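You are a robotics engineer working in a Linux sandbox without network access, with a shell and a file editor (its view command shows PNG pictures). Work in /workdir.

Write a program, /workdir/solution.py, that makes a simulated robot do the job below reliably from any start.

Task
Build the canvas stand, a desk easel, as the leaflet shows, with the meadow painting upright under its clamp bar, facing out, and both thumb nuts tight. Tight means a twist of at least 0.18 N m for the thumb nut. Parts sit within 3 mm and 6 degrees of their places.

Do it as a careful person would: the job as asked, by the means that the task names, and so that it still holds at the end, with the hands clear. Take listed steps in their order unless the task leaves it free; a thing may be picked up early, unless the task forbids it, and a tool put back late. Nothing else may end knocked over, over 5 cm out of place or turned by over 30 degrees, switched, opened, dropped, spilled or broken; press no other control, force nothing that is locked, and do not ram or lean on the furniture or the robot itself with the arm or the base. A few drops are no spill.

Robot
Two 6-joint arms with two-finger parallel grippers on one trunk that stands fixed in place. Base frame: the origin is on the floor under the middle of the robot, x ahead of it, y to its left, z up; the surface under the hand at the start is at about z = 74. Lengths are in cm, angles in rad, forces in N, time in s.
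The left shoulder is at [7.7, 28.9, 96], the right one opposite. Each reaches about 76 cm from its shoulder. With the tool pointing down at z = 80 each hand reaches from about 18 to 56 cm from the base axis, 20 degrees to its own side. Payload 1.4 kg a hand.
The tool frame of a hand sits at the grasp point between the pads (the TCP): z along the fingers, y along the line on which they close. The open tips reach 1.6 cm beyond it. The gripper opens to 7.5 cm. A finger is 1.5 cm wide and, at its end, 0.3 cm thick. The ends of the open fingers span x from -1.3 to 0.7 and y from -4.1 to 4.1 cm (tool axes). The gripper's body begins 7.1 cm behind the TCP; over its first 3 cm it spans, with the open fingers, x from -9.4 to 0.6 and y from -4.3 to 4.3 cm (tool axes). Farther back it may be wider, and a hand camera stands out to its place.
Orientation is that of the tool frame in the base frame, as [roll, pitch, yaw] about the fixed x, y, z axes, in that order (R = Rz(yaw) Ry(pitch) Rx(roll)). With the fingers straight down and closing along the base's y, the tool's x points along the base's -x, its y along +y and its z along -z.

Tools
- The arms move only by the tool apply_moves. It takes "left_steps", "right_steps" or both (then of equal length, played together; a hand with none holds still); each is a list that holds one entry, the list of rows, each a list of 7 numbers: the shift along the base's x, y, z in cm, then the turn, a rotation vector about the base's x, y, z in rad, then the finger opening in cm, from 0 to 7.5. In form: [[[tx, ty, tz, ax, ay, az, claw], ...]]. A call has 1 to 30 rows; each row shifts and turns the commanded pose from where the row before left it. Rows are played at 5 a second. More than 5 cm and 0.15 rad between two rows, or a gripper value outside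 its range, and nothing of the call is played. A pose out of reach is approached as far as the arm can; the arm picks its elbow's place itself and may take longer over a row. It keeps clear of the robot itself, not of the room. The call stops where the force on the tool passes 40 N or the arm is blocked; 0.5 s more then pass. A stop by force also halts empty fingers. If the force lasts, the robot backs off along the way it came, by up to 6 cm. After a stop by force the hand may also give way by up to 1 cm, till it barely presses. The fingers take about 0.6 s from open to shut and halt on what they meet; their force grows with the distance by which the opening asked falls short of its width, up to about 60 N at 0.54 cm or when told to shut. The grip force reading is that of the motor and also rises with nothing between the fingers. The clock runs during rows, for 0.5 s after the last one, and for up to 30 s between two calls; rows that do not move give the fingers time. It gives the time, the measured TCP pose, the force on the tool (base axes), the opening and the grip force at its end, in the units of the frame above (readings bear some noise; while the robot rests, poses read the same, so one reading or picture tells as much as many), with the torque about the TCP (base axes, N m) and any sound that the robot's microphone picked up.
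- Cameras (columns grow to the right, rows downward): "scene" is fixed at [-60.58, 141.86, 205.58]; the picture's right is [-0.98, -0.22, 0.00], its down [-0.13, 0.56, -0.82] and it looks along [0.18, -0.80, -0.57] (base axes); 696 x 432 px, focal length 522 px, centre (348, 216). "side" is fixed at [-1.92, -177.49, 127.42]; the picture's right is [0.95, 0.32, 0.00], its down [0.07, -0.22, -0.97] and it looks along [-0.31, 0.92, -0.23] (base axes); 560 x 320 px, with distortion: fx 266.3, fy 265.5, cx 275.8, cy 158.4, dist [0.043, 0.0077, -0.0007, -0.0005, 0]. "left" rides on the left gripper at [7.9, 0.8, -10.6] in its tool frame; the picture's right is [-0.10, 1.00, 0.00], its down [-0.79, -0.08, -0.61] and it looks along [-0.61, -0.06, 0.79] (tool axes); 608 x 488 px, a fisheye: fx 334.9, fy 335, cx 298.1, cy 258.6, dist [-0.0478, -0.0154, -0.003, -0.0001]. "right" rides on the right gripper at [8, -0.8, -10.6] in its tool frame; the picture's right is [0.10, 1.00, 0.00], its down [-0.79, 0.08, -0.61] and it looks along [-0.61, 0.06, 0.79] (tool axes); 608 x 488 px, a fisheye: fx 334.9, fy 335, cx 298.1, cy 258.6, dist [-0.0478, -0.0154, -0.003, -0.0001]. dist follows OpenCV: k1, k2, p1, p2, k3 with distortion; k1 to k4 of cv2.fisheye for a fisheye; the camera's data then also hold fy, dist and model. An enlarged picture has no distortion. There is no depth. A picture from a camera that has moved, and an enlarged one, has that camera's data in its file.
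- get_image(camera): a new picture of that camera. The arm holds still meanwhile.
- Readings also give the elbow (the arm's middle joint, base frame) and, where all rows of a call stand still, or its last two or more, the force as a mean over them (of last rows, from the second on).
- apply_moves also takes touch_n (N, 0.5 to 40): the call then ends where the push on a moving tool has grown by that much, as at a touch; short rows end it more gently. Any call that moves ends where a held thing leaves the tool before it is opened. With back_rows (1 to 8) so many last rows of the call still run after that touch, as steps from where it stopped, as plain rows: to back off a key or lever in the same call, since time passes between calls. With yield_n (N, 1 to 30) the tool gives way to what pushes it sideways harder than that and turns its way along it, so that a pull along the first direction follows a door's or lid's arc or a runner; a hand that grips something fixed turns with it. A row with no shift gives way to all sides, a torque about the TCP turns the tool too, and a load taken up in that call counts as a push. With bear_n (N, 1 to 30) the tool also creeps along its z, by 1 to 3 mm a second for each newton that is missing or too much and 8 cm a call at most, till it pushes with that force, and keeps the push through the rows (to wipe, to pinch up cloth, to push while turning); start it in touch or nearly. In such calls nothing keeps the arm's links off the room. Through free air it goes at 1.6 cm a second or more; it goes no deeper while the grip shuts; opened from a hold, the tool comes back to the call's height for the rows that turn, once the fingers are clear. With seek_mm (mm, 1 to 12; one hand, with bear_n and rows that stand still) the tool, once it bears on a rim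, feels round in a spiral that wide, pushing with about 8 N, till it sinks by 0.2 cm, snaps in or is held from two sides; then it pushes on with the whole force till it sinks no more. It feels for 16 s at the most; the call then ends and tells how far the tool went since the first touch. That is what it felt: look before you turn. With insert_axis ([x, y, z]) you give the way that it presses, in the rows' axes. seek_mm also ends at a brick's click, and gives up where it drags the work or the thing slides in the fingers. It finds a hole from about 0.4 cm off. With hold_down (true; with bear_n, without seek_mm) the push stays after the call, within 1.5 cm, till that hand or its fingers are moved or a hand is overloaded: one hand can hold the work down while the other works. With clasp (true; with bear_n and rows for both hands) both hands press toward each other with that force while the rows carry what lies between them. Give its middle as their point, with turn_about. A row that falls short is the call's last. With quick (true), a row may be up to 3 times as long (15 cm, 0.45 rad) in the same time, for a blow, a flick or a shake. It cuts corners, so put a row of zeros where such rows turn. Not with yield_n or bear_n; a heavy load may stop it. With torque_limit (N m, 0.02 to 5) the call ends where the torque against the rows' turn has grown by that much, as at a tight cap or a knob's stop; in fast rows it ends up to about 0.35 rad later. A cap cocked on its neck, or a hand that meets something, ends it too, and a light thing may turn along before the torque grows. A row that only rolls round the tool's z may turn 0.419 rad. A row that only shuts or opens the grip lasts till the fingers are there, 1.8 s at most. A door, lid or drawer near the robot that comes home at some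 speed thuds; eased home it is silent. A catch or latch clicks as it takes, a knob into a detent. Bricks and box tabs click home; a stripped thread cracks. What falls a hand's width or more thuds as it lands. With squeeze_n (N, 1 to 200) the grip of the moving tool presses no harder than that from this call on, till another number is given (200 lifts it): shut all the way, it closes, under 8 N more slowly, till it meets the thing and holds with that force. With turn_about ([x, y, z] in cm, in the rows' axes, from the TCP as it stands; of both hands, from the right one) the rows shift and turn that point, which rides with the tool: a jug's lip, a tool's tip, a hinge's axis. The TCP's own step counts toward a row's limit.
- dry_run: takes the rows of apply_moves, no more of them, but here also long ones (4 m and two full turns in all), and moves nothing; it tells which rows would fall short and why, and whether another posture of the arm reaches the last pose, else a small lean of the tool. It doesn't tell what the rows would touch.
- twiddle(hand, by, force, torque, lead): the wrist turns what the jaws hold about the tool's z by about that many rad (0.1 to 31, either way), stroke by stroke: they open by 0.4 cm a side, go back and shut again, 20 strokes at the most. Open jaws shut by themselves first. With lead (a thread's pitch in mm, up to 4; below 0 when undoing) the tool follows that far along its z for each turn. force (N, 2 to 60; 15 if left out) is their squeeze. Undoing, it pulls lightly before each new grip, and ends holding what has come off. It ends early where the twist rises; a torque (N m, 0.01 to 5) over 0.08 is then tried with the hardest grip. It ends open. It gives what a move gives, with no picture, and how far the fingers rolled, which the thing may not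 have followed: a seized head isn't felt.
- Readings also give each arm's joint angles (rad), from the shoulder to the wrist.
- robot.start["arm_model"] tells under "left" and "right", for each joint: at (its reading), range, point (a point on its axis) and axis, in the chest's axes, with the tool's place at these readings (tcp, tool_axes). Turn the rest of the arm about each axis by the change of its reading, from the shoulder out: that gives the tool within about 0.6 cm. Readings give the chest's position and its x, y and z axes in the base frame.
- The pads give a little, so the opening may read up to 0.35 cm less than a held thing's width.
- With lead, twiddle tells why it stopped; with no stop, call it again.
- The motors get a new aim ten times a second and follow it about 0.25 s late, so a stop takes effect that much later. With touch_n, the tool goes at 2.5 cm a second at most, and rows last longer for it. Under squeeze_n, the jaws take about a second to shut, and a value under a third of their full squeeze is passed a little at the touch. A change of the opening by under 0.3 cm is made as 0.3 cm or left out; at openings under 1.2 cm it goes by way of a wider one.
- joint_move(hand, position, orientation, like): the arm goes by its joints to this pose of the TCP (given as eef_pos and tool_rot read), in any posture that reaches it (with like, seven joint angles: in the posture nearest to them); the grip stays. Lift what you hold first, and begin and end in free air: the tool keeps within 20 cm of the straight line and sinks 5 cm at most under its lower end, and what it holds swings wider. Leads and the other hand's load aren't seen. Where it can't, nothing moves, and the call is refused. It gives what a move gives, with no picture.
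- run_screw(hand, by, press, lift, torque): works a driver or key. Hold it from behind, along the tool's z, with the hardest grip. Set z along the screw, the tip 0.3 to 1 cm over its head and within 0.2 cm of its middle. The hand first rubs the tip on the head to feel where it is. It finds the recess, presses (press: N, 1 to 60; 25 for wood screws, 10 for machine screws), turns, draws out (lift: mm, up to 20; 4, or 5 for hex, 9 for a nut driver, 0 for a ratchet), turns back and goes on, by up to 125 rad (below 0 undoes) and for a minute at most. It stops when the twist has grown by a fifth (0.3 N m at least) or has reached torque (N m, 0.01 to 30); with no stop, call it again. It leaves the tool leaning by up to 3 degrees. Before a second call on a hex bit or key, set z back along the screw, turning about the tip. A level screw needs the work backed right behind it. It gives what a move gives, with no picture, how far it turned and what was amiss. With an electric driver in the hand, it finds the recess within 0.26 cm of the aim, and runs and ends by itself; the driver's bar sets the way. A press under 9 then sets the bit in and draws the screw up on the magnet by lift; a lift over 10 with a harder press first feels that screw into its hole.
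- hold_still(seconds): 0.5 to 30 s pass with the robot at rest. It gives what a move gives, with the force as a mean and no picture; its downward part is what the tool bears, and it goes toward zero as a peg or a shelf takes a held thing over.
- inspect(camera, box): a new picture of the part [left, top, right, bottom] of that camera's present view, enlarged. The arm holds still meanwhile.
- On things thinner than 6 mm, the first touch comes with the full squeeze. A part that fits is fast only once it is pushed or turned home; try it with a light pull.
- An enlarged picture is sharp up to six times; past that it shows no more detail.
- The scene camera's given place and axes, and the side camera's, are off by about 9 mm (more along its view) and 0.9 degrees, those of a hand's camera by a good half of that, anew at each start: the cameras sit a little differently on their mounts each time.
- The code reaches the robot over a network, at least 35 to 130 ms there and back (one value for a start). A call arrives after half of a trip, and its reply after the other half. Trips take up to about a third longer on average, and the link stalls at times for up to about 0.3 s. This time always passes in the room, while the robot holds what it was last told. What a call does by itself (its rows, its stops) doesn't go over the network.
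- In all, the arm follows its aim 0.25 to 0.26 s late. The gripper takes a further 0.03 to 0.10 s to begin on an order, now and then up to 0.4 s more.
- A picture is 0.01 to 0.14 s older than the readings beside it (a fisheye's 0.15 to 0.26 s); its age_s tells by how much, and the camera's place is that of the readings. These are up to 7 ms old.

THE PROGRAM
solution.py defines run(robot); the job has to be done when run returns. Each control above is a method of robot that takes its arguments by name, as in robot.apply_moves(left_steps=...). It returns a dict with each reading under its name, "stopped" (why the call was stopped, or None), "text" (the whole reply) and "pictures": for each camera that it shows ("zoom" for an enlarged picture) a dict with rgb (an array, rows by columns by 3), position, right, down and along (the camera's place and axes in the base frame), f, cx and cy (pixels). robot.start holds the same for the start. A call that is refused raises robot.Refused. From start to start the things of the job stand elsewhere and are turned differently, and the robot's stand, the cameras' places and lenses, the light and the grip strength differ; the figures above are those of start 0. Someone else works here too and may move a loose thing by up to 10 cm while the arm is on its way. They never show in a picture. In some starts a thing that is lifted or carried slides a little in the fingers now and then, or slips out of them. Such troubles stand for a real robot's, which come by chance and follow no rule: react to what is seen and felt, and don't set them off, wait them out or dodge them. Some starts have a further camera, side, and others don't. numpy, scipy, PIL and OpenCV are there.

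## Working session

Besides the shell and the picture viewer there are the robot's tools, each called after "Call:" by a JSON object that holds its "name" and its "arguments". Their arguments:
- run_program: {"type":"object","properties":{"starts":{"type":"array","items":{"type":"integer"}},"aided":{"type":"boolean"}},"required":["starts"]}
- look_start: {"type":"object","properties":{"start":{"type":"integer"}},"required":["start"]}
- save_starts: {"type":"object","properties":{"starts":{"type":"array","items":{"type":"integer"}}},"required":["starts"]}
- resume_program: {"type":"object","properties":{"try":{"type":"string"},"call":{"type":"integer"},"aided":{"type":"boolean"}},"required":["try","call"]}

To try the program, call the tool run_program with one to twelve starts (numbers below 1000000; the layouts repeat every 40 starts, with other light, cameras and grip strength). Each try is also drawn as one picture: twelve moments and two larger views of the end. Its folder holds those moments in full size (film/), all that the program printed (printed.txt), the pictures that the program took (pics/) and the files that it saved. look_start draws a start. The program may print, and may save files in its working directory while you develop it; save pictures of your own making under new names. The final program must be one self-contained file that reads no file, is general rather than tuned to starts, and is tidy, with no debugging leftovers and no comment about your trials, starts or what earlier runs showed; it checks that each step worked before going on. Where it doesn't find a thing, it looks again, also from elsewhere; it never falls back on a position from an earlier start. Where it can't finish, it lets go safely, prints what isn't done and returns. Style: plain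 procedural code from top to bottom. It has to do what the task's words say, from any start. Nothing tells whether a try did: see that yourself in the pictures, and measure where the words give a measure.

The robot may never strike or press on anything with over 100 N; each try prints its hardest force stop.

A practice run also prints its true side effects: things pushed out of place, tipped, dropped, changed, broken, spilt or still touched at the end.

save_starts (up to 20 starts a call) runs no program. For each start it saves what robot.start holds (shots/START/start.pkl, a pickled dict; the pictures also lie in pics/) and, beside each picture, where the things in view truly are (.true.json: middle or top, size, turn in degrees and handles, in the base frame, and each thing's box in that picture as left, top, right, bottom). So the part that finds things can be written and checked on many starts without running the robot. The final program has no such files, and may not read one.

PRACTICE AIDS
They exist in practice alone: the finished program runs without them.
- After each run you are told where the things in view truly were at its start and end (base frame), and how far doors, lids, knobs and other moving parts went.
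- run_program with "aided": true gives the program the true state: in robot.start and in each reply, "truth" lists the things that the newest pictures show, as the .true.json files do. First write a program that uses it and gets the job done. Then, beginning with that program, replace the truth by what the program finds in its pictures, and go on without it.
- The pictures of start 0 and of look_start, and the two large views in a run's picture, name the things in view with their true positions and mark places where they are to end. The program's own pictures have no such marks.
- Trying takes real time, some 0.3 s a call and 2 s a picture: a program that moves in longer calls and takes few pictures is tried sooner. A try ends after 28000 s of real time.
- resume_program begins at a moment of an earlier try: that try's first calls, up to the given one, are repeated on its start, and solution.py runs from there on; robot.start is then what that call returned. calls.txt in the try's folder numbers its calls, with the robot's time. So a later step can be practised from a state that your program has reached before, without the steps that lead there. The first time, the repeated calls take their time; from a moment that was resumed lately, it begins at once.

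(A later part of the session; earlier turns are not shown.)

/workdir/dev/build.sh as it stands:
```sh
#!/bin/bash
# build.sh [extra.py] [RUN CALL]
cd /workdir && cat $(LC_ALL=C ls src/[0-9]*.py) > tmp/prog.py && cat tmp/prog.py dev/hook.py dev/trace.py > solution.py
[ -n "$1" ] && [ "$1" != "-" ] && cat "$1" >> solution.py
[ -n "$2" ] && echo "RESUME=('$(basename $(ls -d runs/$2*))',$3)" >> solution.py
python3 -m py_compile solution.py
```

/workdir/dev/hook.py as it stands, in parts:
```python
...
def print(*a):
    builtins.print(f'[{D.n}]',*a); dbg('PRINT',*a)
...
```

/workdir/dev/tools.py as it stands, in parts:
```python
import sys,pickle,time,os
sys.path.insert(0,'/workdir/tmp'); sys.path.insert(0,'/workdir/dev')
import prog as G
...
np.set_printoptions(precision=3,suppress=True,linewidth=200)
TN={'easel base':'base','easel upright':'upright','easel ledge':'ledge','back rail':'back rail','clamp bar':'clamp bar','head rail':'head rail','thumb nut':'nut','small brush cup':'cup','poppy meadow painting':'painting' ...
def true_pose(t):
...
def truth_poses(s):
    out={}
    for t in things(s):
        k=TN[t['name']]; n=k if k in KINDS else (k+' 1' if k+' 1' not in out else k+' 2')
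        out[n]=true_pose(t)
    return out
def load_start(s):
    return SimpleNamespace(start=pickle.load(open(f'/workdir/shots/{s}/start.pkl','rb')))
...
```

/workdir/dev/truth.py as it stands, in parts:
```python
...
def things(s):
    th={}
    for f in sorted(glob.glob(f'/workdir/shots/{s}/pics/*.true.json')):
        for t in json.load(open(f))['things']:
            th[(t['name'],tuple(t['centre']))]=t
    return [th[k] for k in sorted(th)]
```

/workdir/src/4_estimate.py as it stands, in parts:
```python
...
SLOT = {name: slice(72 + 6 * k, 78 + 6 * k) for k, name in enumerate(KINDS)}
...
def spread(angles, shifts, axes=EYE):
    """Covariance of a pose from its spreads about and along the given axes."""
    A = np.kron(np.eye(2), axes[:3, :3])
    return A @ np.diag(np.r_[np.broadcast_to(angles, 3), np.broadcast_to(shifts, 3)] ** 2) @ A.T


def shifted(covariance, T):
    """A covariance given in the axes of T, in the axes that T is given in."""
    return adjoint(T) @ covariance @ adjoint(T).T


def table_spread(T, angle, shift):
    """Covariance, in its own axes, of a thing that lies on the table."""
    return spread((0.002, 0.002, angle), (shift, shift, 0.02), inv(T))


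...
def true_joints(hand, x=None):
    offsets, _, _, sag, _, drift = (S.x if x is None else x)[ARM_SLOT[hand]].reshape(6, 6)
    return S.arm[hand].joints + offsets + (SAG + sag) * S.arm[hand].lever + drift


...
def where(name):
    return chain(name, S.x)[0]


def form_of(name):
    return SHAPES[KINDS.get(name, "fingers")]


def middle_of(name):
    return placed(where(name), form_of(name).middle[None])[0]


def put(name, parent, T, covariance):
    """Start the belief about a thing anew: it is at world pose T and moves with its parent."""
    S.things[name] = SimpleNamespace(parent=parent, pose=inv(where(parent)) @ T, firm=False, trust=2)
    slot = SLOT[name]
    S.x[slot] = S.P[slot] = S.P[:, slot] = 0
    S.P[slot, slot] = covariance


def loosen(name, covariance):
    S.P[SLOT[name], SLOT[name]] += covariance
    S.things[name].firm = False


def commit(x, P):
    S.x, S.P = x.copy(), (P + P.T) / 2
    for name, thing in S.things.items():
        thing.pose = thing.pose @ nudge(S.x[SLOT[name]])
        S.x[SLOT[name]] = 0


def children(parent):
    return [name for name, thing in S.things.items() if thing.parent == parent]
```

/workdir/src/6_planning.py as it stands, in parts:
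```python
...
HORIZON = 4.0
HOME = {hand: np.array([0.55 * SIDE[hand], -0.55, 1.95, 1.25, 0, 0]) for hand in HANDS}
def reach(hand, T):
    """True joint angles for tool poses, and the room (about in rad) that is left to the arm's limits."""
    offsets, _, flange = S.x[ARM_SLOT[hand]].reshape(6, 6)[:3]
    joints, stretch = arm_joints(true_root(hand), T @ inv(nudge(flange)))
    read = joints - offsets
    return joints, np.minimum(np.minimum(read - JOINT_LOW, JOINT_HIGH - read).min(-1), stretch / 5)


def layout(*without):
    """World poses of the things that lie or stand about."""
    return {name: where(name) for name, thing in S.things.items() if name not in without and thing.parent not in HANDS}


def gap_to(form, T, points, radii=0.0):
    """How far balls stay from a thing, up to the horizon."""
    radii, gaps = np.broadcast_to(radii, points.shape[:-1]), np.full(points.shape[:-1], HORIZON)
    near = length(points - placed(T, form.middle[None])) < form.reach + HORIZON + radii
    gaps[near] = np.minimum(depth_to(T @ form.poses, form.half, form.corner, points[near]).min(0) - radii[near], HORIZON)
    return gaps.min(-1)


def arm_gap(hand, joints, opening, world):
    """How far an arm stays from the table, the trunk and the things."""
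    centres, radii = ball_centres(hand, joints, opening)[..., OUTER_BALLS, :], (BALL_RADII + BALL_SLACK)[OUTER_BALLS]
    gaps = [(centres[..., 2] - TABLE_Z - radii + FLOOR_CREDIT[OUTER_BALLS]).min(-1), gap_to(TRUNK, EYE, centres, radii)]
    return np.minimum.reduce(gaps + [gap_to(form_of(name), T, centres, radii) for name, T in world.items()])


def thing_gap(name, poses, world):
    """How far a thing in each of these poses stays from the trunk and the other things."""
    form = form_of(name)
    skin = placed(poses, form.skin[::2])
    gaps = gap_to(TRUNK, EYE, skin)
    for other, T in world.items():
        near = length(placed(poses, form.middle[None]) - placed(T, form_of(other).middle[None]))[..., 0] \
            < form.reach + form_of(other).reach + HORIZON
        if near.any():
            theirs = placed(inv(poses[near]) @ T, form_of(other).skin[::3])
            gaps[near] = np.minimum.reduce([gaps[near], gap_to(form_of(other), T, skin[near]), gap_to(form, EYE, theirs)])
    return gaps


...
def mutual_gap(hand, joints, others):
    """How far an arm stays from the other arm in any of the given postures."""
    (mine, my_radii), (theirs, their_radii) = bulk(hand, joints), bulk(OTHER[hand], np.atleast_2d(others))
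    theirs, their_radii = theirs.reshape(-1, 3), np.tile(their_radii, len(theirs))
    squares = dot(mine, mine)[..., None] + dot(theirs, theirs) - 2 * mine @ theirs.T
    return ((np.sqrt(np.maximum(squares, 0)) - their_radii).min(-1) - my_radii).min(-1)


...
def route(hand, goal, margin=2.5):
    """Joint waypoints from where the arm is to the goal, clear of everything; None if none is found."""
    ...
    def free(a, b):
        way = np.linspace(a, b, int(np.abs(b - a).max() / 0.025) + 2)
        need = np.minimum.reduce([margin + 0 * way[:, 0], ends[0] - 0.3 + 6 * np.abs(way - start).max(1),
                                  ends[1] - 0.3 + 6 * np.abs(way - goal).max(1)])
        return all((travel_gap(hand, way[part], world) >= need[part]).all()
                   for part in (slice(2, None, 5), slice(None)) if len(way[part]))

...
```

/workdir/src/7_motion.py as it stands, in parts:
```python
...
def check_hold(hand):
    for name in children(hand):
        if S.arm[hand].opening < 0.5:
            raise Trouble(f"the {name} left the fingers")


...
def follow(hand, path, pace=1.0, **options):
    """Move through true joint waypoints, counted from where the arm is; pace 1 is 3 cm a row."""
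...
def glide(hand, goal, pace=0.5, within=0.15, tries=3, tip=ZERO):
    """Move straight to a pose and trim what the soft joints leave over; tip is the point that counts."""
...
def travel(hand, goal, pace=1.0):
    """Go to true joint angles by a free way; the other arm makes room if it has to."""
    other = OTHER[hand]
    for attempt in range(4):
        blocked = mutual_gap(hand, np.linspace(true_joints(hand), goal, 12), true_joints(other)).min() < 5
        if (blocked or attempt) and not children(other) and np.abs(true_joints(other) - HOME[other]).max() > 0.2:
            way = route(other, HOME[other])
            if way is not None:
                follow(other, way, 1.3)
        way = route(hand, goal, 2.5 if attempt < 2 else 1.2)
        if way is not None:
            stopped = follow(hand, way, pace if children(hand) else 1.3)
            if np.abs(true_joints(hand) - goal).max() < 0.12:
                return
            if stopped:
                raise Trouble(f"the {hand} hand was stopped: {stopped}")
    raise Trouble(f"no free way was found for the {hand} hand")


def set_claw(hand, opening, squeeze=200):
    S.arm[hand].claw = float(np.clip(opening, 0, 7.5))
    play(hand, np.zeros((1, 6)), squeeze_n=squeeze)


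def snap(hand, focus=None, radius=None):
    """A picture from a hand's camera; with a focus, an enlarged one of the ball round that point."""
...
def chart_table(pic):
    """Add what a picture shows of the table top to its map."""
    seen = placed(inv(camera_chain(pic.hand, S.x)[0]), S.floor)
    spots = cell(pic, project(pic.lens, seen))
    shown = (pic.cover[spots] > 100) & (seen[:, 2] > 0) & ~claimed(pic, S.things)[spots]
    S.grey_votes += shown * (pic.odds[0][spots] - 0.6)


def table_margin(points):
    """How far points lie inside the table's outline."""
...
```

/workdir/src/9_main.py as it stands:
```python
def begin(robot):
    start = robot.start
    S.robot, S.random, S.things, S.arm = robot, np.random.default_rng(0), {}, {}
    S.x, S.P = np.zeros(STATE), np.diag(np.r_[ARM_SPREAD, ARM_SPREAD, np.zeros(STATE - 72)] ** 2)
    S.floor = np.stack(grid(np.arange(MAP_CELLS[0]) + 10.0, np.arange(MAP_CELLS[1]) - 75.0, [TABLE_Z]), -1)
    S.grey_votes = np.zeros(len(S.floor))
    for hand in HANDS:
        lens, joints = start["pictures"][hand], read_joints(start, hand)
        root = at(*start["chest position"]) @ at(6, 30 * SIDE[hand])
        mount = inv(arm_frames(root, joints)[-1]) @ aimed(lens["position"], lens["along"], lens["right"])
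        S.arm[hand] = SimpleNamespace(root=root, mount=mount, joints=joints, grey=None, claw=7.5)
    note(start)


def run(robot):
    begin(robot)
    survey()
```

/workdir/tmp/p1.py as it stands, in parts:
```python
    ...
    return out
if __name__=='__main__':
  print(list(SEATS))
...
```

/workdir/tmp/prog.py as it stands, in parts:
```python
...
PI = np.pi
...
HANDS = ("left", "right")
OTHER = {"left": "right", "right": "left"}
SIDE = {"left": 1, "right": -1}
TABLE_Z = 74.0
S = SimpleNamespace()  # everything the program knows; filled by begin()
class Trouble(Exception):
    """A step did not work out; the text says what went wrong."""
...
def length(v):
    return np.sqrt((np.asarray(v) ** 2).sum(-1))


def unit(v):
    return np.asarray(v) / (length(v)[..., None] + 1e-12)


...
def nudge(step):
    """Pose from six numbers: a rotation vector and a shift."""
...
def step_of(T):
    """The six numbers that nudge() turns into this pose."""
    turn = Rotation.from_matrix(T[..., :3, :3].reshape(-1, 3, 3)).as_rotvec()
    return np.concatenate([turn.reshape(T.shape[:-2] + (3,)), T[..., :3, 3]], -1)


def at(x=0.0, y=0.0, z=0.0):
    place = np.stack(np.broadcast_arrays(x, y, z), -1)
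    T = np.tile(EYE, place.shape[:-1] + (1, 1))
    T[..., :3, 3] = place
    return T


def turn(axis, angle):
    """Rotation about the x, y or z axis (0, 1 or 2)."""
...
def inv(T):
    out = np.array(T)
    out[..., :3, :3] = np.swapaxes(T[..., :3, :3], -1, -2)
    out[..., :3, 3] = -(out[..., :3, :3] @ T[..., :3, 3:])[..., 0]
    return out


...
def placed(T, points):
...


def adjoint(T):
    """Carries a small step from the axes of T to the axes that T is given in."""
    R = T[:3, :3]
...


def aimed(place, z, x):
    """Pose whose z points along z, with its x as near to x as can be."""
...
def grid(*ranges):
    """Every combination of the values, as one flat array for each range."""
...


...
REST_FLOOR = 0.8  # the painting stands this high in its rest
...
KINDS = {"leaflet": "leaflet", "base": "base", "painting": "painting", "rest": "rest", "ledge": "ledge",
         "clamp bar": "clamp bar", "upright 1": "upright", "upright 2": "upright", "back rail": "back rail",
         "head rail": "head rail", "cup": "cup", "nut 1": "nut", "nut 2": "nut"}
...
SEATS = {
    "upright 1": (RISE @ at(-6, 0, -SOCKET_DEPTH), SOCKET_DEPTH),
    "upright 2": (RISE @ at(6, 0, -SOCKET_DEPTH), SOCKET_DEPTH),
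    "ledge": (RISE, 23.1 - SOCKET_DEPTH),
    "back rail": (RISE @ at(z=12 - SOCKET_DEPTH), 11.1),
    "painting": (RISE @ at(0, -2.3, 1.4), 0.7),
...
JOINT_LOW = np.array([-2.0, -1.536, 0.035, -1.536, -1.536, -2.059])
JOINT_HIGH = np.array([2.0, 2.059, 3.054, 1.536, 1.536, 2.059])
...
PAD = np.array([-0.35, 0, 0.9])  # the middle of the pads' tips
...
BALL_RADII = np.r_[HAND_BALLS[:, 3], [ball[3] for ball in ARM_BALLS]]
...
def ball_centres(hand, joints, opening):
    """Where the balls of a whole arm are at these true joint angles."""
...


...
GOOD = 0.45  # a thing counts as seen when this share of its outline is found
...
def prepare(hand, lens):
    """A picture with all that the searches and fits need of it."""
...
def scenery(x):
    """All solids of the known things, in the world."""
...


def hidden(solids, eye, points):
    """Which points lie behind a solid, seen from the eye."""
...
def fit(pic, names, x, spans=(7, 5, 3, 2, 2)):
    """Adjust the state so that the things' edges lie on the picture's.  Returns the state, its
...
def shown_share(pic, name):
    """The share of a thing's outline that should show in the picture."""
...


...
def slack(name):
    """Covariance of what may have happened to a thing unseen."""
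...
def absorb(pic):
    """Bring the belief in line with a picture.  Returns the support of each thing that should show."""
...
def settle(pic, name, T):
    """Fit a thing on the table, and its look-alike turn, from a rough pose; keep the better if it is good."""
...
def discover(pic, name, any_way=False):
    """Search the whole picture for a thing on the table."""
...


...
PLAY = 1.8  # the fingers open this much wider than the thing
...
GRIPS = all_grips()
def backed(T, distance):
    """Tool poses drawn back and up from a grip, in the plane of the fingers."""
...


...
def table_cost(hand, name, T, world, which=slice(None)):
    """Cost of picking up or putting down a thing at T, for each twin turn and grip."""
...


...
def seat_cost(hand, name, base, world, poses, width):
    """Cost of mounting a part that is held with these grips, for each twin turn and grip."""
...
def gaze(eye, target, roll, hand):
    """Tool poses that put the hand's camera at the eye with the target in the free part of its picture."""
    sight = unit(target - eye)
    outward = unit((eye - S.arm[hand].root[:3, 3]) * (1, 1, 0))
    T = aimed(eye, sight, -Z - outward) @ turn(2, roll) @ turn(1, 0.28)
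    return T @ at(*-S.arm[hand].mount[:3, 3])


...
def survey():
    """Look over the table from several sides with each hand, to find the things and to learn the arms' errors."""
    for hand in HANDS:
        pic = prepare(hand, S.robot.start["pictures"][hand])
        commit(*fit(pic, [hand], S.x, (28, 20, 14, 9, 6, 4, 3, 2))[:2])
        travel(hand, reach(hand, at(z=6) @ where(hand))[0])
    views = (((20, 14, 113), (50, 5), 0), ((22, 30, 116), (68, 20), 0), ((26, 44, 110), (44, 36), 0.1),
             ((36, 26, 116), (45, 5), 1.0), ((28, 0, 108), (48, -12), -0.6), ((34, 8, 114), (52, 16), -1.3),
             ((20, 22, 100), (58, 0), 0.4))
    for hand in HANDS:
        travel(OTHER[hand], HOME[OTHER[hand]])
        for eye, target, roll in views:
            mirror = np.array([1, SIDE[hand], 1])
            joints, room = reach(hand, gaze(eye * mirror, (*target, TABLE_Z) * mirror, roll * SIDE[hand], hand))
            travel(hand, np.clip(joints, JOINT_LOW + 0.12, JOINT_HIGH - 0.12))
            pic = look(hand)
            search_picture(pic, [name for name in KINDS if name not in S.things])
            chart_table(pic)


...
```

```bash
cd /workdir; python3 - <<'EOF'
p='src/6_planning.py'; s=open(p).read()
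s=s.replace('''    """World poses of the things that lie or stand about."""
    return {name: where(name) for name, thing in S.things.items() if name not in without and thing.parent not in HANDS}
''','''    """Shapes and world poses of the things that lie or stand about."""
    return [(form_of(name), where(name)) for name, thing in S.things.items()
            if name not in without and thing.parent not in (*HANDS, *without)]


def stand_before(name, site):
    """Shapes and world poses of the stand at a site, as it is when this part's turn comes."""
    earlier = list(SEATS)[:list(SEATS).index(name)] if name in SEATS else []
    return [(form_of("base"), site)] + [(form_of(part), site @ SEATS[part][0]) for part in earlier]
''')
s=s.replace("[gap_to(form_of(name), T, centres, radii) for name, T in world.items()]","[gap_to(form, T, centres, radii) for form, T in world]")
s=s.replace("for other, T in world.items():","for other, T in world:").replace("form_of(other)","other")
open(p,'w').write(s)

p='src/4_estimate.py'; s=open(p).read()
s=s.replace('''def commit(''','''def retwin(name, twin):
    """Describe a symmetric thing by another of its equal poses."""
    S.things[name].pose = S.things[name].pose @ twin
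    A, slot = adjoint(inv(twin)), SLOT[name]
    S.P[slot] = A @ S.P[slot]
    S.P[:, slot] = S.P[:, slot] @ A.T


def forget(name):
    S.last_seen[name] = middle_of(name)
    del S.things[name]


def commit(''')
open(p,'w').write(s)

p='src/7_motion.py'; s=open(p).read()
s=s.replace('''            raise Trouble(f"the {name} left the fingers")''','''            forget(name)
            raise Trouble(f"the {name} left the fingers")''')
s=s.replace('''            stopped = follow(hand, way, pace if children(hand) else 1.3)
''','''            stopped = follow(hand, way, pace if children(hand) else 1.3)
            for name in children(hand):
                loosen(name, slack(name) / 4)
''')
open(p,'w').write(s)

p='src/9_main.py'; s=open(p).read()
s=s.replace("S.robot, S.random, S.things, S.arm = robot, np.random.default_rng(0), {}, {}","S.robot, S.random, S.things, S.arm, S.last_seen = robot, np.random.default_rng(0), {}, {}, {}")
open(p,'w').write(s)
EOF
cat > src/8_steps.py <<'EOF'
# ------------------------------------------------------------------------------------ finding things

def gaze(hand, eye, target, roll):
    """Tool poses that put the hand's camera at the eye with the target in the free part of its picture."""
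    outward = unit((eye - S.arm[hand].root[:3, 3]) * (1, 1, 0))
    return aimed(eye, target - eye, -Z - outward) @ turn(2, roll) @ turn(1, 0.28) @ at(*-S.arm[hand].mount[:3, 3])


def look(hand, focus=None, radius=None):
    """Take a picture and update the belief.  A thing that is missing from its place is searched for."""
    pic = snap(hand, focus, radius)
    pic.shares = absorb(pic)
    for name, share in pic.shares.items():
        thing = S.things[name]
        if share > GOOD + 0.1:
            thing.trust = min(thing.trust + 1, 2)
        elif share < 0.3 and thing.parent == "table" and focus is None and shown_share(pic, name) > 0.5:
            thing.trust -= 1 + (share < 0.12)
            if thing.trust < 0 and not children(name):
                forget(name)
    if focus is None:
        search(pic, [name for name in KINDS if name not in S.things or S.things[name].trust <= 0])
        chart_table(pic)
    return pic


def search(pic, names):
    for name in names:
        if name != "rest":
            discover(pic, name, name in S.handled)
        elif "painting" in S.things and "painting" not in S.handled:
            settle(pic, name, where("painting") @ at(z=-REST_FLOOR))


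def viewpoints(hand, points, distances, heights, busy):
    """Postures, best first, from which a hand's camera sees the points while the other arm is in the busy postures."""
    count, focus = 2500, points.mean(0)
    bearing, height, far, roll = S.random.uniform(*zip((-PI, PI), heights, distances, (-1.5, 1.5)), (count, 4)).T
    eyes = focus + far[:, None] * np.stack([np.cos(bearing) * np.cos(height), np.sin(bearing) * np.cos(height), np.sin(height)], -1)
    joints, room = reach(hand, gaze(hand, eyes, focus, roll))
    keep = np.nonzero(room > 0.12)[0][:400]
    keep = keep[arm_gap(hand, joints[keep], S.arm[hand].opening, layout()) > 2.6]
    keep = keep[mutual_gap(hand, joints[keep], busy) > 4.5]
    balls, solids, scores = ball_centres(OTHER[hand], busy[0], S.arm[OTHER[hand]].opening), scenery(S.x), []
    for eye in eyes[keep]:
        sight = unit(points - eye)
        ahead = np.minimum((balls - eye) @ sight.T, length(points - eye))
        covered = (length(eye + ahead[..., None] * sight - balls[:, None]) < BALL_RADII[:, None] + 0.2).any(0)
        scores.append(np.mean(~covered & ~hidden(solids, eye, points - 1.5 * sight)))
    return joints[keep], eyes[keep], np.array(scores) + 0.1 * np.minimum(room[keep], 0.3)


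def go_to_best(hand, postures, scores):
    """Move to the best posture that has a free way; tells whether there was one."""
    for k in np.argsort(-scores)[:4]:
        way = route(hand, postures[k])
        if way is not None:
            follow(hand, way, 1.3)
            return True
    return False


def view(place):
    """Look at a place on the table from above, with a hand that is free."""
    for hand in sorted(HANDS, key=lambda hand: -SIDE[hand] * place[1] + S.random.normal(0, 12)):
        if not children(hand):
            set_claw(hand, 7.5)
            points = np.append(place[:2], TABLE_Z + 1.5) + S.random.uniform(-4, 4, (12, 3)) * (1, 1, 0)
            postures, eyes, scores = viewpoints(hand, points, (25, 48), (0.6, 1.5), true_joints(OTHER[hand])[None])
            if go_to_best(hand, postures, scores + S.random.uniform(0, 0.3, len(scores))):
                return look(hand)
    return None


def find(name):
    """See to it that a thing's place is known, looking from more and more places."""
    for attempt in range(24):
        if name in S.things and S.things[name].trust > 0:
            return
        if name in S.things:
            view(middle_of(name))
        elif name in S.last_seen and attempt < 5:
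            view(S.last_seen[name] + S.random.normal(0, 2 * attempt, 3))
        else:
            view(np.array([(68, 36, 54)[attempt % 3], (-30, 0, 30, -45, -12, 15, 45)[attempt % 7], TABLE_Z]))
    raise Trouble(f"the {name} was not found")


def survey():
    """Look over the table from several sides with each hand, to find the things and to learn the arms' errors."""
    for hand in HANDS:
        pic = prepare(hand, S.robot.start["pictures"][hand])
        commit(*fit(pic, [hand], S.x, (28, 20, 14, 9, 6, 4, 3, 2))[:2])
        travel(hand, reach(hand, at(z=6) @ where(hand))[0])
    views = (((20, 14, 113), (50, 5), 0), ((22, 30, 116), (68, 20), 0), ((26, 44, 110), (44, 36), 0.1),
             ((36, 26, 116), (45, 5), 1.0), ((28, 0, 108), (48, -12), -0.6), ((34, 8, 114), (52, 16), -1.3),
             ((20, 22, 100), (58, 0), 0.4))
    for hand in HANDS:
        travel(OTHER[hand], HOME[OTHER[hand]])
        for eye, target, roll in views:
            mirror = np.array([1, SIDE[hand], 1])
            joints = reach(hand, gaze(hand, eye * mirror, (*target, TABLE_Z) * mirror, roll * SIDE[hand]))[0]
            travel(hand, np.clip(joints, JOINT_LOW + 0.12, JOINT_HIGH - 0.12))
            look(hand)


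# ------------------------------------------------------------------------------------ handling things

def holder(name):
    """The hand that holds a thing, or None."""
    return S.things[name].parent if name in S.things and S.things[name].parent in HANDS else None


def tool_for(name, T):
    """The tool pose that brings a held thing to T."""
    return T @ inv(S.things[name].pose)


def take(hand, name, twin, k):
    """Pick a thing up from the table with its grip number k."""
    grips = GRIPS[KINDS[name]]
    grip, width = grips.pose[k], grips.width[k]
    retwin(name, form_of(name).twins[twin])
    planned = where(name) @ grip
    set_claw(hand, width + PLAY)
    travel(hand, reach(hand, backed(planned, 5))[0])
    for distance in (0.8, 0):
        share = look(hand).shares.get(name, 1)
        if name not in S.things or (share < 0.35 and distance) or length((where(name) @ grip - planned)[:3]).max() > 1.5:
            if name in S.things:
                S.things[name].trust = min(S.things[name].trust, int(share > GOOD))
            glide(hand, backed(planned, 5), tries=1)
            raise Trouble(f"the {name} is not where it was")
        glide(hand, backed(where(name) @ grip, distance), tip=PAD)
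    set_claw(hand, 0, grips.squeeze)
    S.handled.add(name)
    if not -0.5 < S.arm[hand].opening - width < 0.3:
        set_claw(hand, width + PLAY)
        loosen(name, slack(name))
        glide(hand, backed(planned, 5), tries=1)
        look(hand)
        raise Trouble(f"the fingers did not close on the {name}")
    offset = step_of(inv(where(hand)) @ where(name) @ grip) * (0, 1, 0, 1, 0, 1)
    put(name, hand, where(hand) @ nudge(offset) @ inv(grip), np.zeros((6, 6)))
    loosen(name, slack(name) / 4 + shifted(spread(0.025, 0.05), grip))
    glide(hand, at(z=4.5) @ where(hand), tries=1)
    look(hand)


def let_go(name, parent, covariance, distance=5):
    """Open the fingers, leave the thing to its new parent and draw the hand back."""
    hand = holder(name)
    put(name, parent, where(name), covariance)
    set_claw(hand, S.arm[hand].opening + 1.5)
    glide(hand, backed(where(hand), distance), tries=1)
    look(hand)


def put_down(name, spot):
    """Set a held thing on the table."""
    hand = holder(name)
    travel(hand, reach(hand, tool_for(name, at(z=4.5) @ spot))[0])
    for height in (0.8, 0):
        look(hand)
        if height and thing_gap(name, spot[None], layout())[0] < 0.5:
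            raise Trouble(f"the place for the {name} is taken")
        glide(hand, tool_for(name, at(z=height) @ spot), 0.3, tries=1 + (height > 0))
    lie = at(*(middle_of(name) - placed(spot, form_of(name).middle[None])[0])[:2]) @ spot
    put(name, hand, lie, np.zeros((6, 6)))
    let_go(name, "table", table_spread(lie, 0.05, 0.4))


def free_spots(name, world):
    """Random poses in which a thing could lie on the table, clear of everything else."""
    form, count = form_of(name), 2500
    x, y, yaw = S.random.uniform((24, -52, -PI), (62, 52, PI), (count, 3)).T
    if name == "base":
        x[::2], y[::2] = S.random.normal(S.site[:2, 3], 2.5, (count // 2, 2)).T
    lies = np.array(form.lies)[np.maximum(S.random.integers(-3, len(form.lies), count), 0)]
    spots = at(x, y) @ turn(2, yaw) @ lies
    spots = spots[table_margin(placed(spots, form.skin[::5])).min(-1) > (-1.5 if name == "base" else 1.0)]
    return spots[thing_gap(name, spots, world) > 1.8][:1200 // max(3, len(form.twins))]


def cheapest(name, spots, world, costs):
    """For each spot the least total of a grip's given cost and its cost at that spot, and that hand and grip."""
    totals, choices = [np.full((len(spots), 1), np.inf)], [(None, 0)]
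    for hand, cost in costs.items():
        which = np.argsort(cost + S.random.uniform(0, 0.6, len(cost)))[:min(14, np.isfinite(cost).sum())]
        if len(which):
            totals.append(table_cost(hand, name, spots, world, which).min(1) + cost[which])
            choices += [(hand, k) for k in which]
    totals = np.hstack(totals)
    return totals.min(1), [choices[k] for k in totals.argmin(1)]


def plan_move(name, picks, wanted):
    """Hand, grip and spot for moving a thing to where a wanted grip, or at least a better one, can be taken."""
    world, form = layout(name), form_of(name)
    later = world + (stand_before(name, S.site) if name != "base" else [])
    spots = free_spots(name, later)
    handy = 12 + 8 * (1 - (spots @ inv(form.lies[0]))[:, 2, 2]) + 0.2 * length(spots[:, :2, 3] - (40, 0))
    for now, then, keep in ((None, None, 40), (world, later, 1)):
        first, choices = cheapest(name, spots, now, picks)
        total = first + np.minimum(cheapest(name, spots, then, wanted)[0], handy) - 0.1 * thing_gap(name, spots, later)
        order = np.argsort(total)[:min(keep, np.isfinite(total).sum())]
        if not len(order):
            raise Trouble(f"no place was found to put the {name}")
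        spots, handy, choice = spots[order], handy[order], choices[order[0]]
    return *choice, spots[0], total.min()


def pick_costs(name):
    """For each hand the cost of picking the thing up where it is, for each twin turn and grip."""
    return {hand: table_cost(hand, name, where(name), layout(name)) + S.random.uniform(0, 0.03 + 0.15 * S.setbacks, len(GRIPS[KINDS[name]].cost))
            for hand in HANDS}


def move_aside(name, wanted, picks, limit=np.inf):
    """Put a thing somewhere better, unless that costs more than the limit."""
    hand, k, spot, cost = plan_move(name, {hand: picks[hand].min(0) for hand in HANDS}, wanted)
    if cost > limit:
        return False
    twin = form_of(name).twins[table_cost(hand, name, spot, layout(name), [k]).argmin()]
    take(hand, name, picks[hand][:, k].argmin(), k)
    put_down(name, spot @ twin)
    return True


def fetch(name, wanted):
    """Get a thing into a hand with one of the wanted grips, moving it about first if need be."""
    for _ in range(5):
        find(name)
        picks = pick_costs(name)
        hand = min(HANDS, key=lambda hand: (picks[hand] + wanted[hand]).min())
        total = picks[hand] + wanted[hand]
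        if total.min() < 2.5 or (name == "painting" and total.min() < np.inf):
            return take(hand, name, *np.unravel_index(total.argmin(), total.shape))
        if min(cost.min() for cost in picks.values()) == np.inf or name == "painting":
            drag(name)
        elif not move_aside(name, wanted, picks, total.min() + 0.5):
            return take(hand, name, *np.unravel_index(total.argmin(), total.shape))
    raise Trouble(f"no grip was found for mounting the {name}")


def drag(name):
    raise Trouble(f"the {name} is out of reach")


# ------------------------------------------------------------------------------------ the building site

FIXED = ("leaflet", "painting", "rest")


def mounting_costs(name, site, world):
    grips = GRIPS[KINDS[name]]
    return {hand: seat_cost(hand, name, site, world, grips.pose, grips.width).min(0) + grips.cost / 2 for hand in HANDS}


def in_the_way(site):
    return [name for name in SEATS if name in S.things and S.things[name].parent == "table"
            and thing_gap("base", site[None], [(form_of(name), where(name))])[0] < 2.0]


def choose_site():
    """A pose for the base where the arms can reach every seat, the studs above all."""
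    x, y, swing, side = grid(np.arange(38, 51, 1.5), np.arange(10, 29, 2), (-0.12, 0, 0.12, 0.25, 0.4), (1, -1))
    sites = at(x, side * y, TABLE_Z) @ turn(2, PI / 2 - side * swing)
    fixed = [(form_of(name), where(name)) for name in FIXED if name in S.things]
    gap, margin = thing_gap("base", sites, fixed), table_margin(placed(sites, form_of("base").skin[::3])).min(-1)
    rough = 0.25 * (HORIZON - gap) + 0.4 * np.maximum(1 - margin, 0) + np.where((gap > 0.8) & (margin > -4), 0, np.inf)
    for k in np.nonzero(np.isfinite(rough))[0]:
        hand, grips = "left" if side[k] > 0 else "right", GRIPS["nut"]
        axial = grips.pose[:, 2, 2] < -0.99
        rough[k] += sum(seat_cost(hand, nut, sites[k], None, grips.pose[axial][:1], 0).min() for nut in ("nut 1", "nut 2"))
        rough[k] += 0.3 * len(in_the_way(sites[k])) if np.isfinite(rough[k]) else 0
    best = (np.inf, None)
    for k in [k for s in (1, -1) for k in np.argsort(np.where(side == s, rough, np.inf))[:12:2] if np.isfinite(rough[k])]:
        cost = rough[k]
        for name in SEATS:
            world = fixed[:1 if name == "painting" else 3] + stand_before(name, sites[k])
            wanted = mounting_costs(name, sites[k], world)
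            direct = min((table_cost(hand, name, where(name), world) + wanted[hand]).min() for hand in HANDS) if name in S.things else np.inf
            cost += min(direct, min(wanted[hand].min() for hand in HANDS) + (6 if name == "painting" else 1.2))
        best = min(best, (cost, k), key=lambda option: option[0])
    if best[1] is None:
        raise Trouble("there is no room to build the stand within reach")
    return sites[best[1]]


def reachable(name, world):
    return any(np.isfinite(table_cost(hand, name, where(name), world)).any() for hand in HANDS)


def place_base():
    """Clear the site of what lies on it or would be shut in behind the stand, and set the base there."""
    find("base")
    find("painting")
    if S.site is None:
        S.site = choose_site()
    for name in [name for name in SEATS if name != "painting"] * 2:
        if name in S.things and (name in in_the_way(S.site) or (
                reachable(name, layout(name)) and not reachable(name, layout(name, "base") + stand_before(name, S.site)))):
            move_aside(name, mounting_costs(name, S.site, stand_before(name, S.site)), pick_costs(name))
    fetch("base", {hand: table_cost(hand, "base", S.site, layout("base"))[0] for hand in HANDS})
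    put_down("base", S.site)


EOF
python3 - <<'EOF'
p='/workdir/src/9_main.py'; s=open(p).read()
s=s.replace("    S.grey_votes =","    S.handled, S.site, S.setbacks = set(), None, 0\n    S.grey_votes =")
s=s.replace("    survey()\n","    survey()\n    place_base()\n")
open(p,'w').write(s)
EOF
dev/build.sh
cat > dev/simplan.py <<'EOF'
# plan-only simulation with true poses
import sys; sys.path.insert(0,'/workdir/dev')
from tools import *
LOG=[]
def setup(s):
    begin(load_start(s)); tp=truth_poses(s)
    for n,T in tp.items(): put(n,'table',T,np.zeros((6,6)))
    pts=np.vstack([placed(T,form_of(n).skin) for n,T in tp.items()])
    lo=pts.min(0)-1.5; hi=pts.max(0)+1.5
    S.grey_votes=((S.floor[:,0]>lo[0])&(S.floor[:,0]<max(hi[0],lo[0]+55))&(S.floor[:,1]>min(lo[1],-50))&(S.floor[:,1]<max(hi[1],50)))*1.0
    return lo[0]
def take(hand,name,twin,k):
    g=GRIPS[KINDS[name]]; retwin(name,form_of(name).twins[twin])
    put(name,hand,where(hand)@inv(g.pose[k]),np.zeros((6,6))); LOG.append(f'{hand[0].upper()}:{name}')
def put_down(name,spot):
    put(name,'table',spot,np.zeros((6,6))); LOG[-1]+='>'
def find(name):
    if name not in S.things: raise Trouble('unknown')
G.take,G.put_down,G.find=take,put_down,find
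def sim(s):
    LOG.clear(); t=time.time(); edge=setup(s); bad=[]
    try: G.place_base()
    except Trouble as e:
        bad.append(f'base: {e}')
        if S.site is None: print(s,bad); return
        put('base','table',S.site,np.zeros((6,6)))
    for n in SEATS:
        try: G.fetch(n,mounting_costs(n,where('base'),layout(n)))
        except Trouble as e: bad.append(f'{n}: {e}')
        put(n,'base',where('base')@SEATS[n][0],np.zeros((6,6)))
    print(s,f'edge {edge:.0f} site',S.site[:2,3],round(np.degrees(np.arctan2(S.site[1,0],S.site[0,0]))),' '.join(l.replace(' ','') for l in LOG if l.endswith('>')),f'{time.time()-t:.0f}s',bad,flush=True)
if __name__=='__main__':
    for s in sys.argv[1:]: sim(int(s))
EOF
export OMP_NUM_THREADS=1 OPENBLAS_NUM_THREADS=1; (python3 dev/simplan.py $(seq 0 2 39) > tmp/s0.txt 2>&1 &  python3 dev/simplan.py $(seq 1 2 39) > tmp/s1.txt 2>&1; wait); cat tmp/s0.txt tmp/s1.txt | sort -n
```

```text
0 edge 19 site [ 41. -14.] 113 L:base> R:base> L:upright1> L:upright2> L:ledge> 12s ['painting: the painting is out of reach']
1 edge 17 site [38. 14.] 67 L:upright1> L:upright2> R:base> R:backrail> L:nut1> 13s []
2 edge 34 site [45.5 22. ] 90 L:upright1> L:ledge> R:base> L:base> R:upright2> L:ledge> R:nut1> R:nut2> 11s ['painting: the painting is out of reach']
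3 edge 24 site [ 39.5 -14. ] 97 R:nut2> L:base> R:base> L:upright2> L:ledge> 13s ['painting: the painting is out of reach']
4 edge 23 site [ 38. -14.] 104 R:clampbar> R:nut1> R:nut2> R:base> L:upright1> L:upright1> L:upright2> L:ledge> R:backrail> 16s []
5 edge 32 site [ 44. -14.] 97 R:backrail> R:base> L:upright2> L:ledge> R:nut1> 12s ['painting: the painting is out of reach']
6 edge 31 site [42.5 20. ] 90 L:upright1> L:upright2> L:base> R:base> L:upright2> L:ledge> R:nut1> 12s ['painting: the painting is out of reach', 'clamp bar: the clamp bar is out of reach']
7 edge 26 site [42.5 10. ] 67 L:upright1> L:upright2> R:base> L:base> L:ledge> R:ledge> L:ledge> R:backrail> R:nut2> 13s []
8 edge 28 site [ 39.5 -28. ] 97 R:clampbar> R:headrail> R:base> L:upright1> L:upright1> R:upright1> L:upright2> 12s ['ledge: the ledge is out of reach']
9 edge 34 site [44. 22.] 90 L:upright1> L:ledge> L:base> L:base> L:base> R:base> R:upright2> L:ledge> R:backrail> R:clampbar> 12s ['painting: the painting is out of reach']
10 edge 33 site [44. 20.] 90 R:upright1> L:upright2> L:ledge> R:base> L:base> L:upright2> L:ledge> R:ledge> R:backrail> 12s ['painting: the painting is out of reach']
11 edge 25 site [39.5 12. ] 67 L:upright1> L:upright2> R:backrail> L:upright1> R:base> L:base> L:ledge> R:nut1> L:nut2> 14s []
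12 edge 23 site [ 38. -10.] 104 L:backrail> R:base> L:upright1> L:upright2> L:ledge> 13s []
13 edge 29 site [ 39.5 -26. ] 90 L:backrail> R:clampbar> R:base> L:upright1> L:upright2> 13s ['painting: the painting is out of reach']
14 edge 28 site [ 41. -26.] 97 L:backrail> R:clampbar> R:base> R:base> L:upright1> L:upright2> 13s ['painting: the painting is out of reach', 'nut 2: the nut 2 is out of reach']
15 edge 42 site [50. 20.] 83 L:ledge> L:ledge> L:ledge> R:ledge> R:ledge> L:nut1> 9s ['base: no place was found to put the upright 1', 'upright 1: the upright 1 is out of reach', 'upright 2: no place was found to put the upright 2', 'ledge: no grip was found for mounting the ledge', 'painting: the painting is out of reach', 'cup: the cup is out of reach']
16 edge 35 site [ 44. -20.] 90 R:backrail> L:base> L:upright2> L:ledge> R:backrail> L:nut2> 10s ['painting: the painting is out of reach', 'head rail: the head rail is out of reach']
17 edge 38 site [ 48.5 -20. ] 97 R:backrail> R:nut2> R:base> R:base> L:upright1> L:upright1> L:upright2> L:ledge> R:backrail> 12s ['painting: the painting is out of reach']
18 edge 24 site [ 41. -22.] 97 L:backrail> R:clampbar> R:base> L:upright1> L:upright1> R:upright1> L:ledge> L:nut1> 14s []
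19 edge 22 site [38. 18.] 67 L:upright1> L:upright2> L:ledge> L:base> L:ledge> L:backrail> R:headrail> R:nut1> 15s []
20 edge 27 site [41. 18.] 83 L:upright1> L:upright2> L:ledge> L:base> R:base> L:upright1> R:upright2> L:ledge> R:ledge> R:ledge> R:ledge> L:ledge> L:nut2> 15s ['ledge: no grip was found for mounting the ledge']
21 edge 29 site [41. 12.] 76 L:nut1> L:base> L:upright1> L:upright2> L:ledge> 13s ['back rail: the back rail is out of reach', 'painting: the painting is out of reach']
22 edge 32 site [42.5 22. ] 90 L:upright1> L:upright1> R:upright1> L:upright2> L:ledge> L:nut2> 10s ['base: no place was found to put the upright 2', 'painting: the painting is out of reach']
23 edge 24 site [ 38. -12.] 113 R:clampbar> L:base> R:base> L:upright1> L:upright1> L:upright2> L:ledge> R:backrail> 14s ['painting: the painting is out of reach']
24 edge 21 site [ 38. -16.] 104 L:backrail> R:headrail> L:base> R:base> L:upright1> L:upright2> R:nut2> 13s []
25 edge 23 site [ 41. -18.] 97 R:clampbar> L:base> R:base> L:upright1> R:upright1> L:upright2> L:ledge> 13s ['painting: the painting is out of reach', 'nut 2: the nut 2 is out of reach']
26 edge 33 site [ 44. -24.] 90 R:backrail> R:clampbar> L:upright1> L:upright2> 11s ['base: no place was found to put the head rail', 'painting: the painting is out of reach', 'head rail: the head rail is out of reach']
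27 edge 32 site [45.5 14. ] 67 L:upright2> L:nut2> L:base> L:base> L:upright1> L:upright2> L:ledge> L:ledge> L:ledge> L:ledge> L:ledge> 14s ['ledge: no grip was found for mounting the ledge', 'painting: the painting is out of reach']
28 edge 28 site [ 39.5 -12. ] 97 R:base> L:base> L:upright1> L:upright2> L:ledge> R:nut2> 13s ['painting: the painting is out of reach']
29 edge 34 site [ 45.5 -24. ] 90 L:backrail> R:clampbar> R:headrail> R:base> R:base> L:upright1> L:upright2> 11s ['painting: the painting is out of reach']
30 edge 27 site [41. 22.] 76 L:upright1> L:upright2> R:upright1> L:ledge> 12s ['base: no place was found to put the ledge', 'painting: the painting is out of reach']
31 edge 27 site [41. 10.] 67 L:upright2> R:base> L:base> L:ledge> L:nut1> 12s ['painting: the painting is out of reach']
32 edge 24 site [ 39.5 -10. ] 104 R:base> R:upright1> L:upright2> L:ledge> L:nut1> 15s ['painting: the painting is out of reach']
33 edge 23 site [ 42.5 -20. ] 90 R:base> L:upright1> R:ledge> 13s ['painting: the painting is out of reach']
34 edge 31 site [44. 14.] 76 L:upright1> L:upright2> R:base> L:upright2> L:ledge> R:clampbar> R:nut1> 12s ['painting: the painting is out of reach']
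35 edge 27 site [ 38. -26.] 90 R:clampbar> R:headrail> R:base> R:base> R:base> R:base> L:upright1> L:upright2> L:ledge> 14s ['nut 2: the nut 2 is out of reach']
36 edge 29 site [ 39.5 -26. ] 90 L:backrail> R:clampbar> R:nut2> R:base> R:base> L:upright1> L:upright1> L:upright1> L:upright2> L:ledge> 13s ['painting: the painting is out of reach']
37 edge 33 site [ 44. -16.] 97 L:backrail> R:nut2> R:base> L:base> L:upright1> L:upright2> L:ledge> L:nut1> 13s ['painting: the painting is out of reach']
38 edge 22 site [ 39.5 -14. ] 104 R:backrail> R:base> R:upright1> R:upright1> L:upright2> L:ledge> 14s []
39 edge 30 site [ 41. -26.] 97 R:clampbar> R:headrail> R:nut2> L:base> R:base> L:upright1> R:upright1> L:upright1> L:upright2> 15s ['painting: the painting is out of reach']
```

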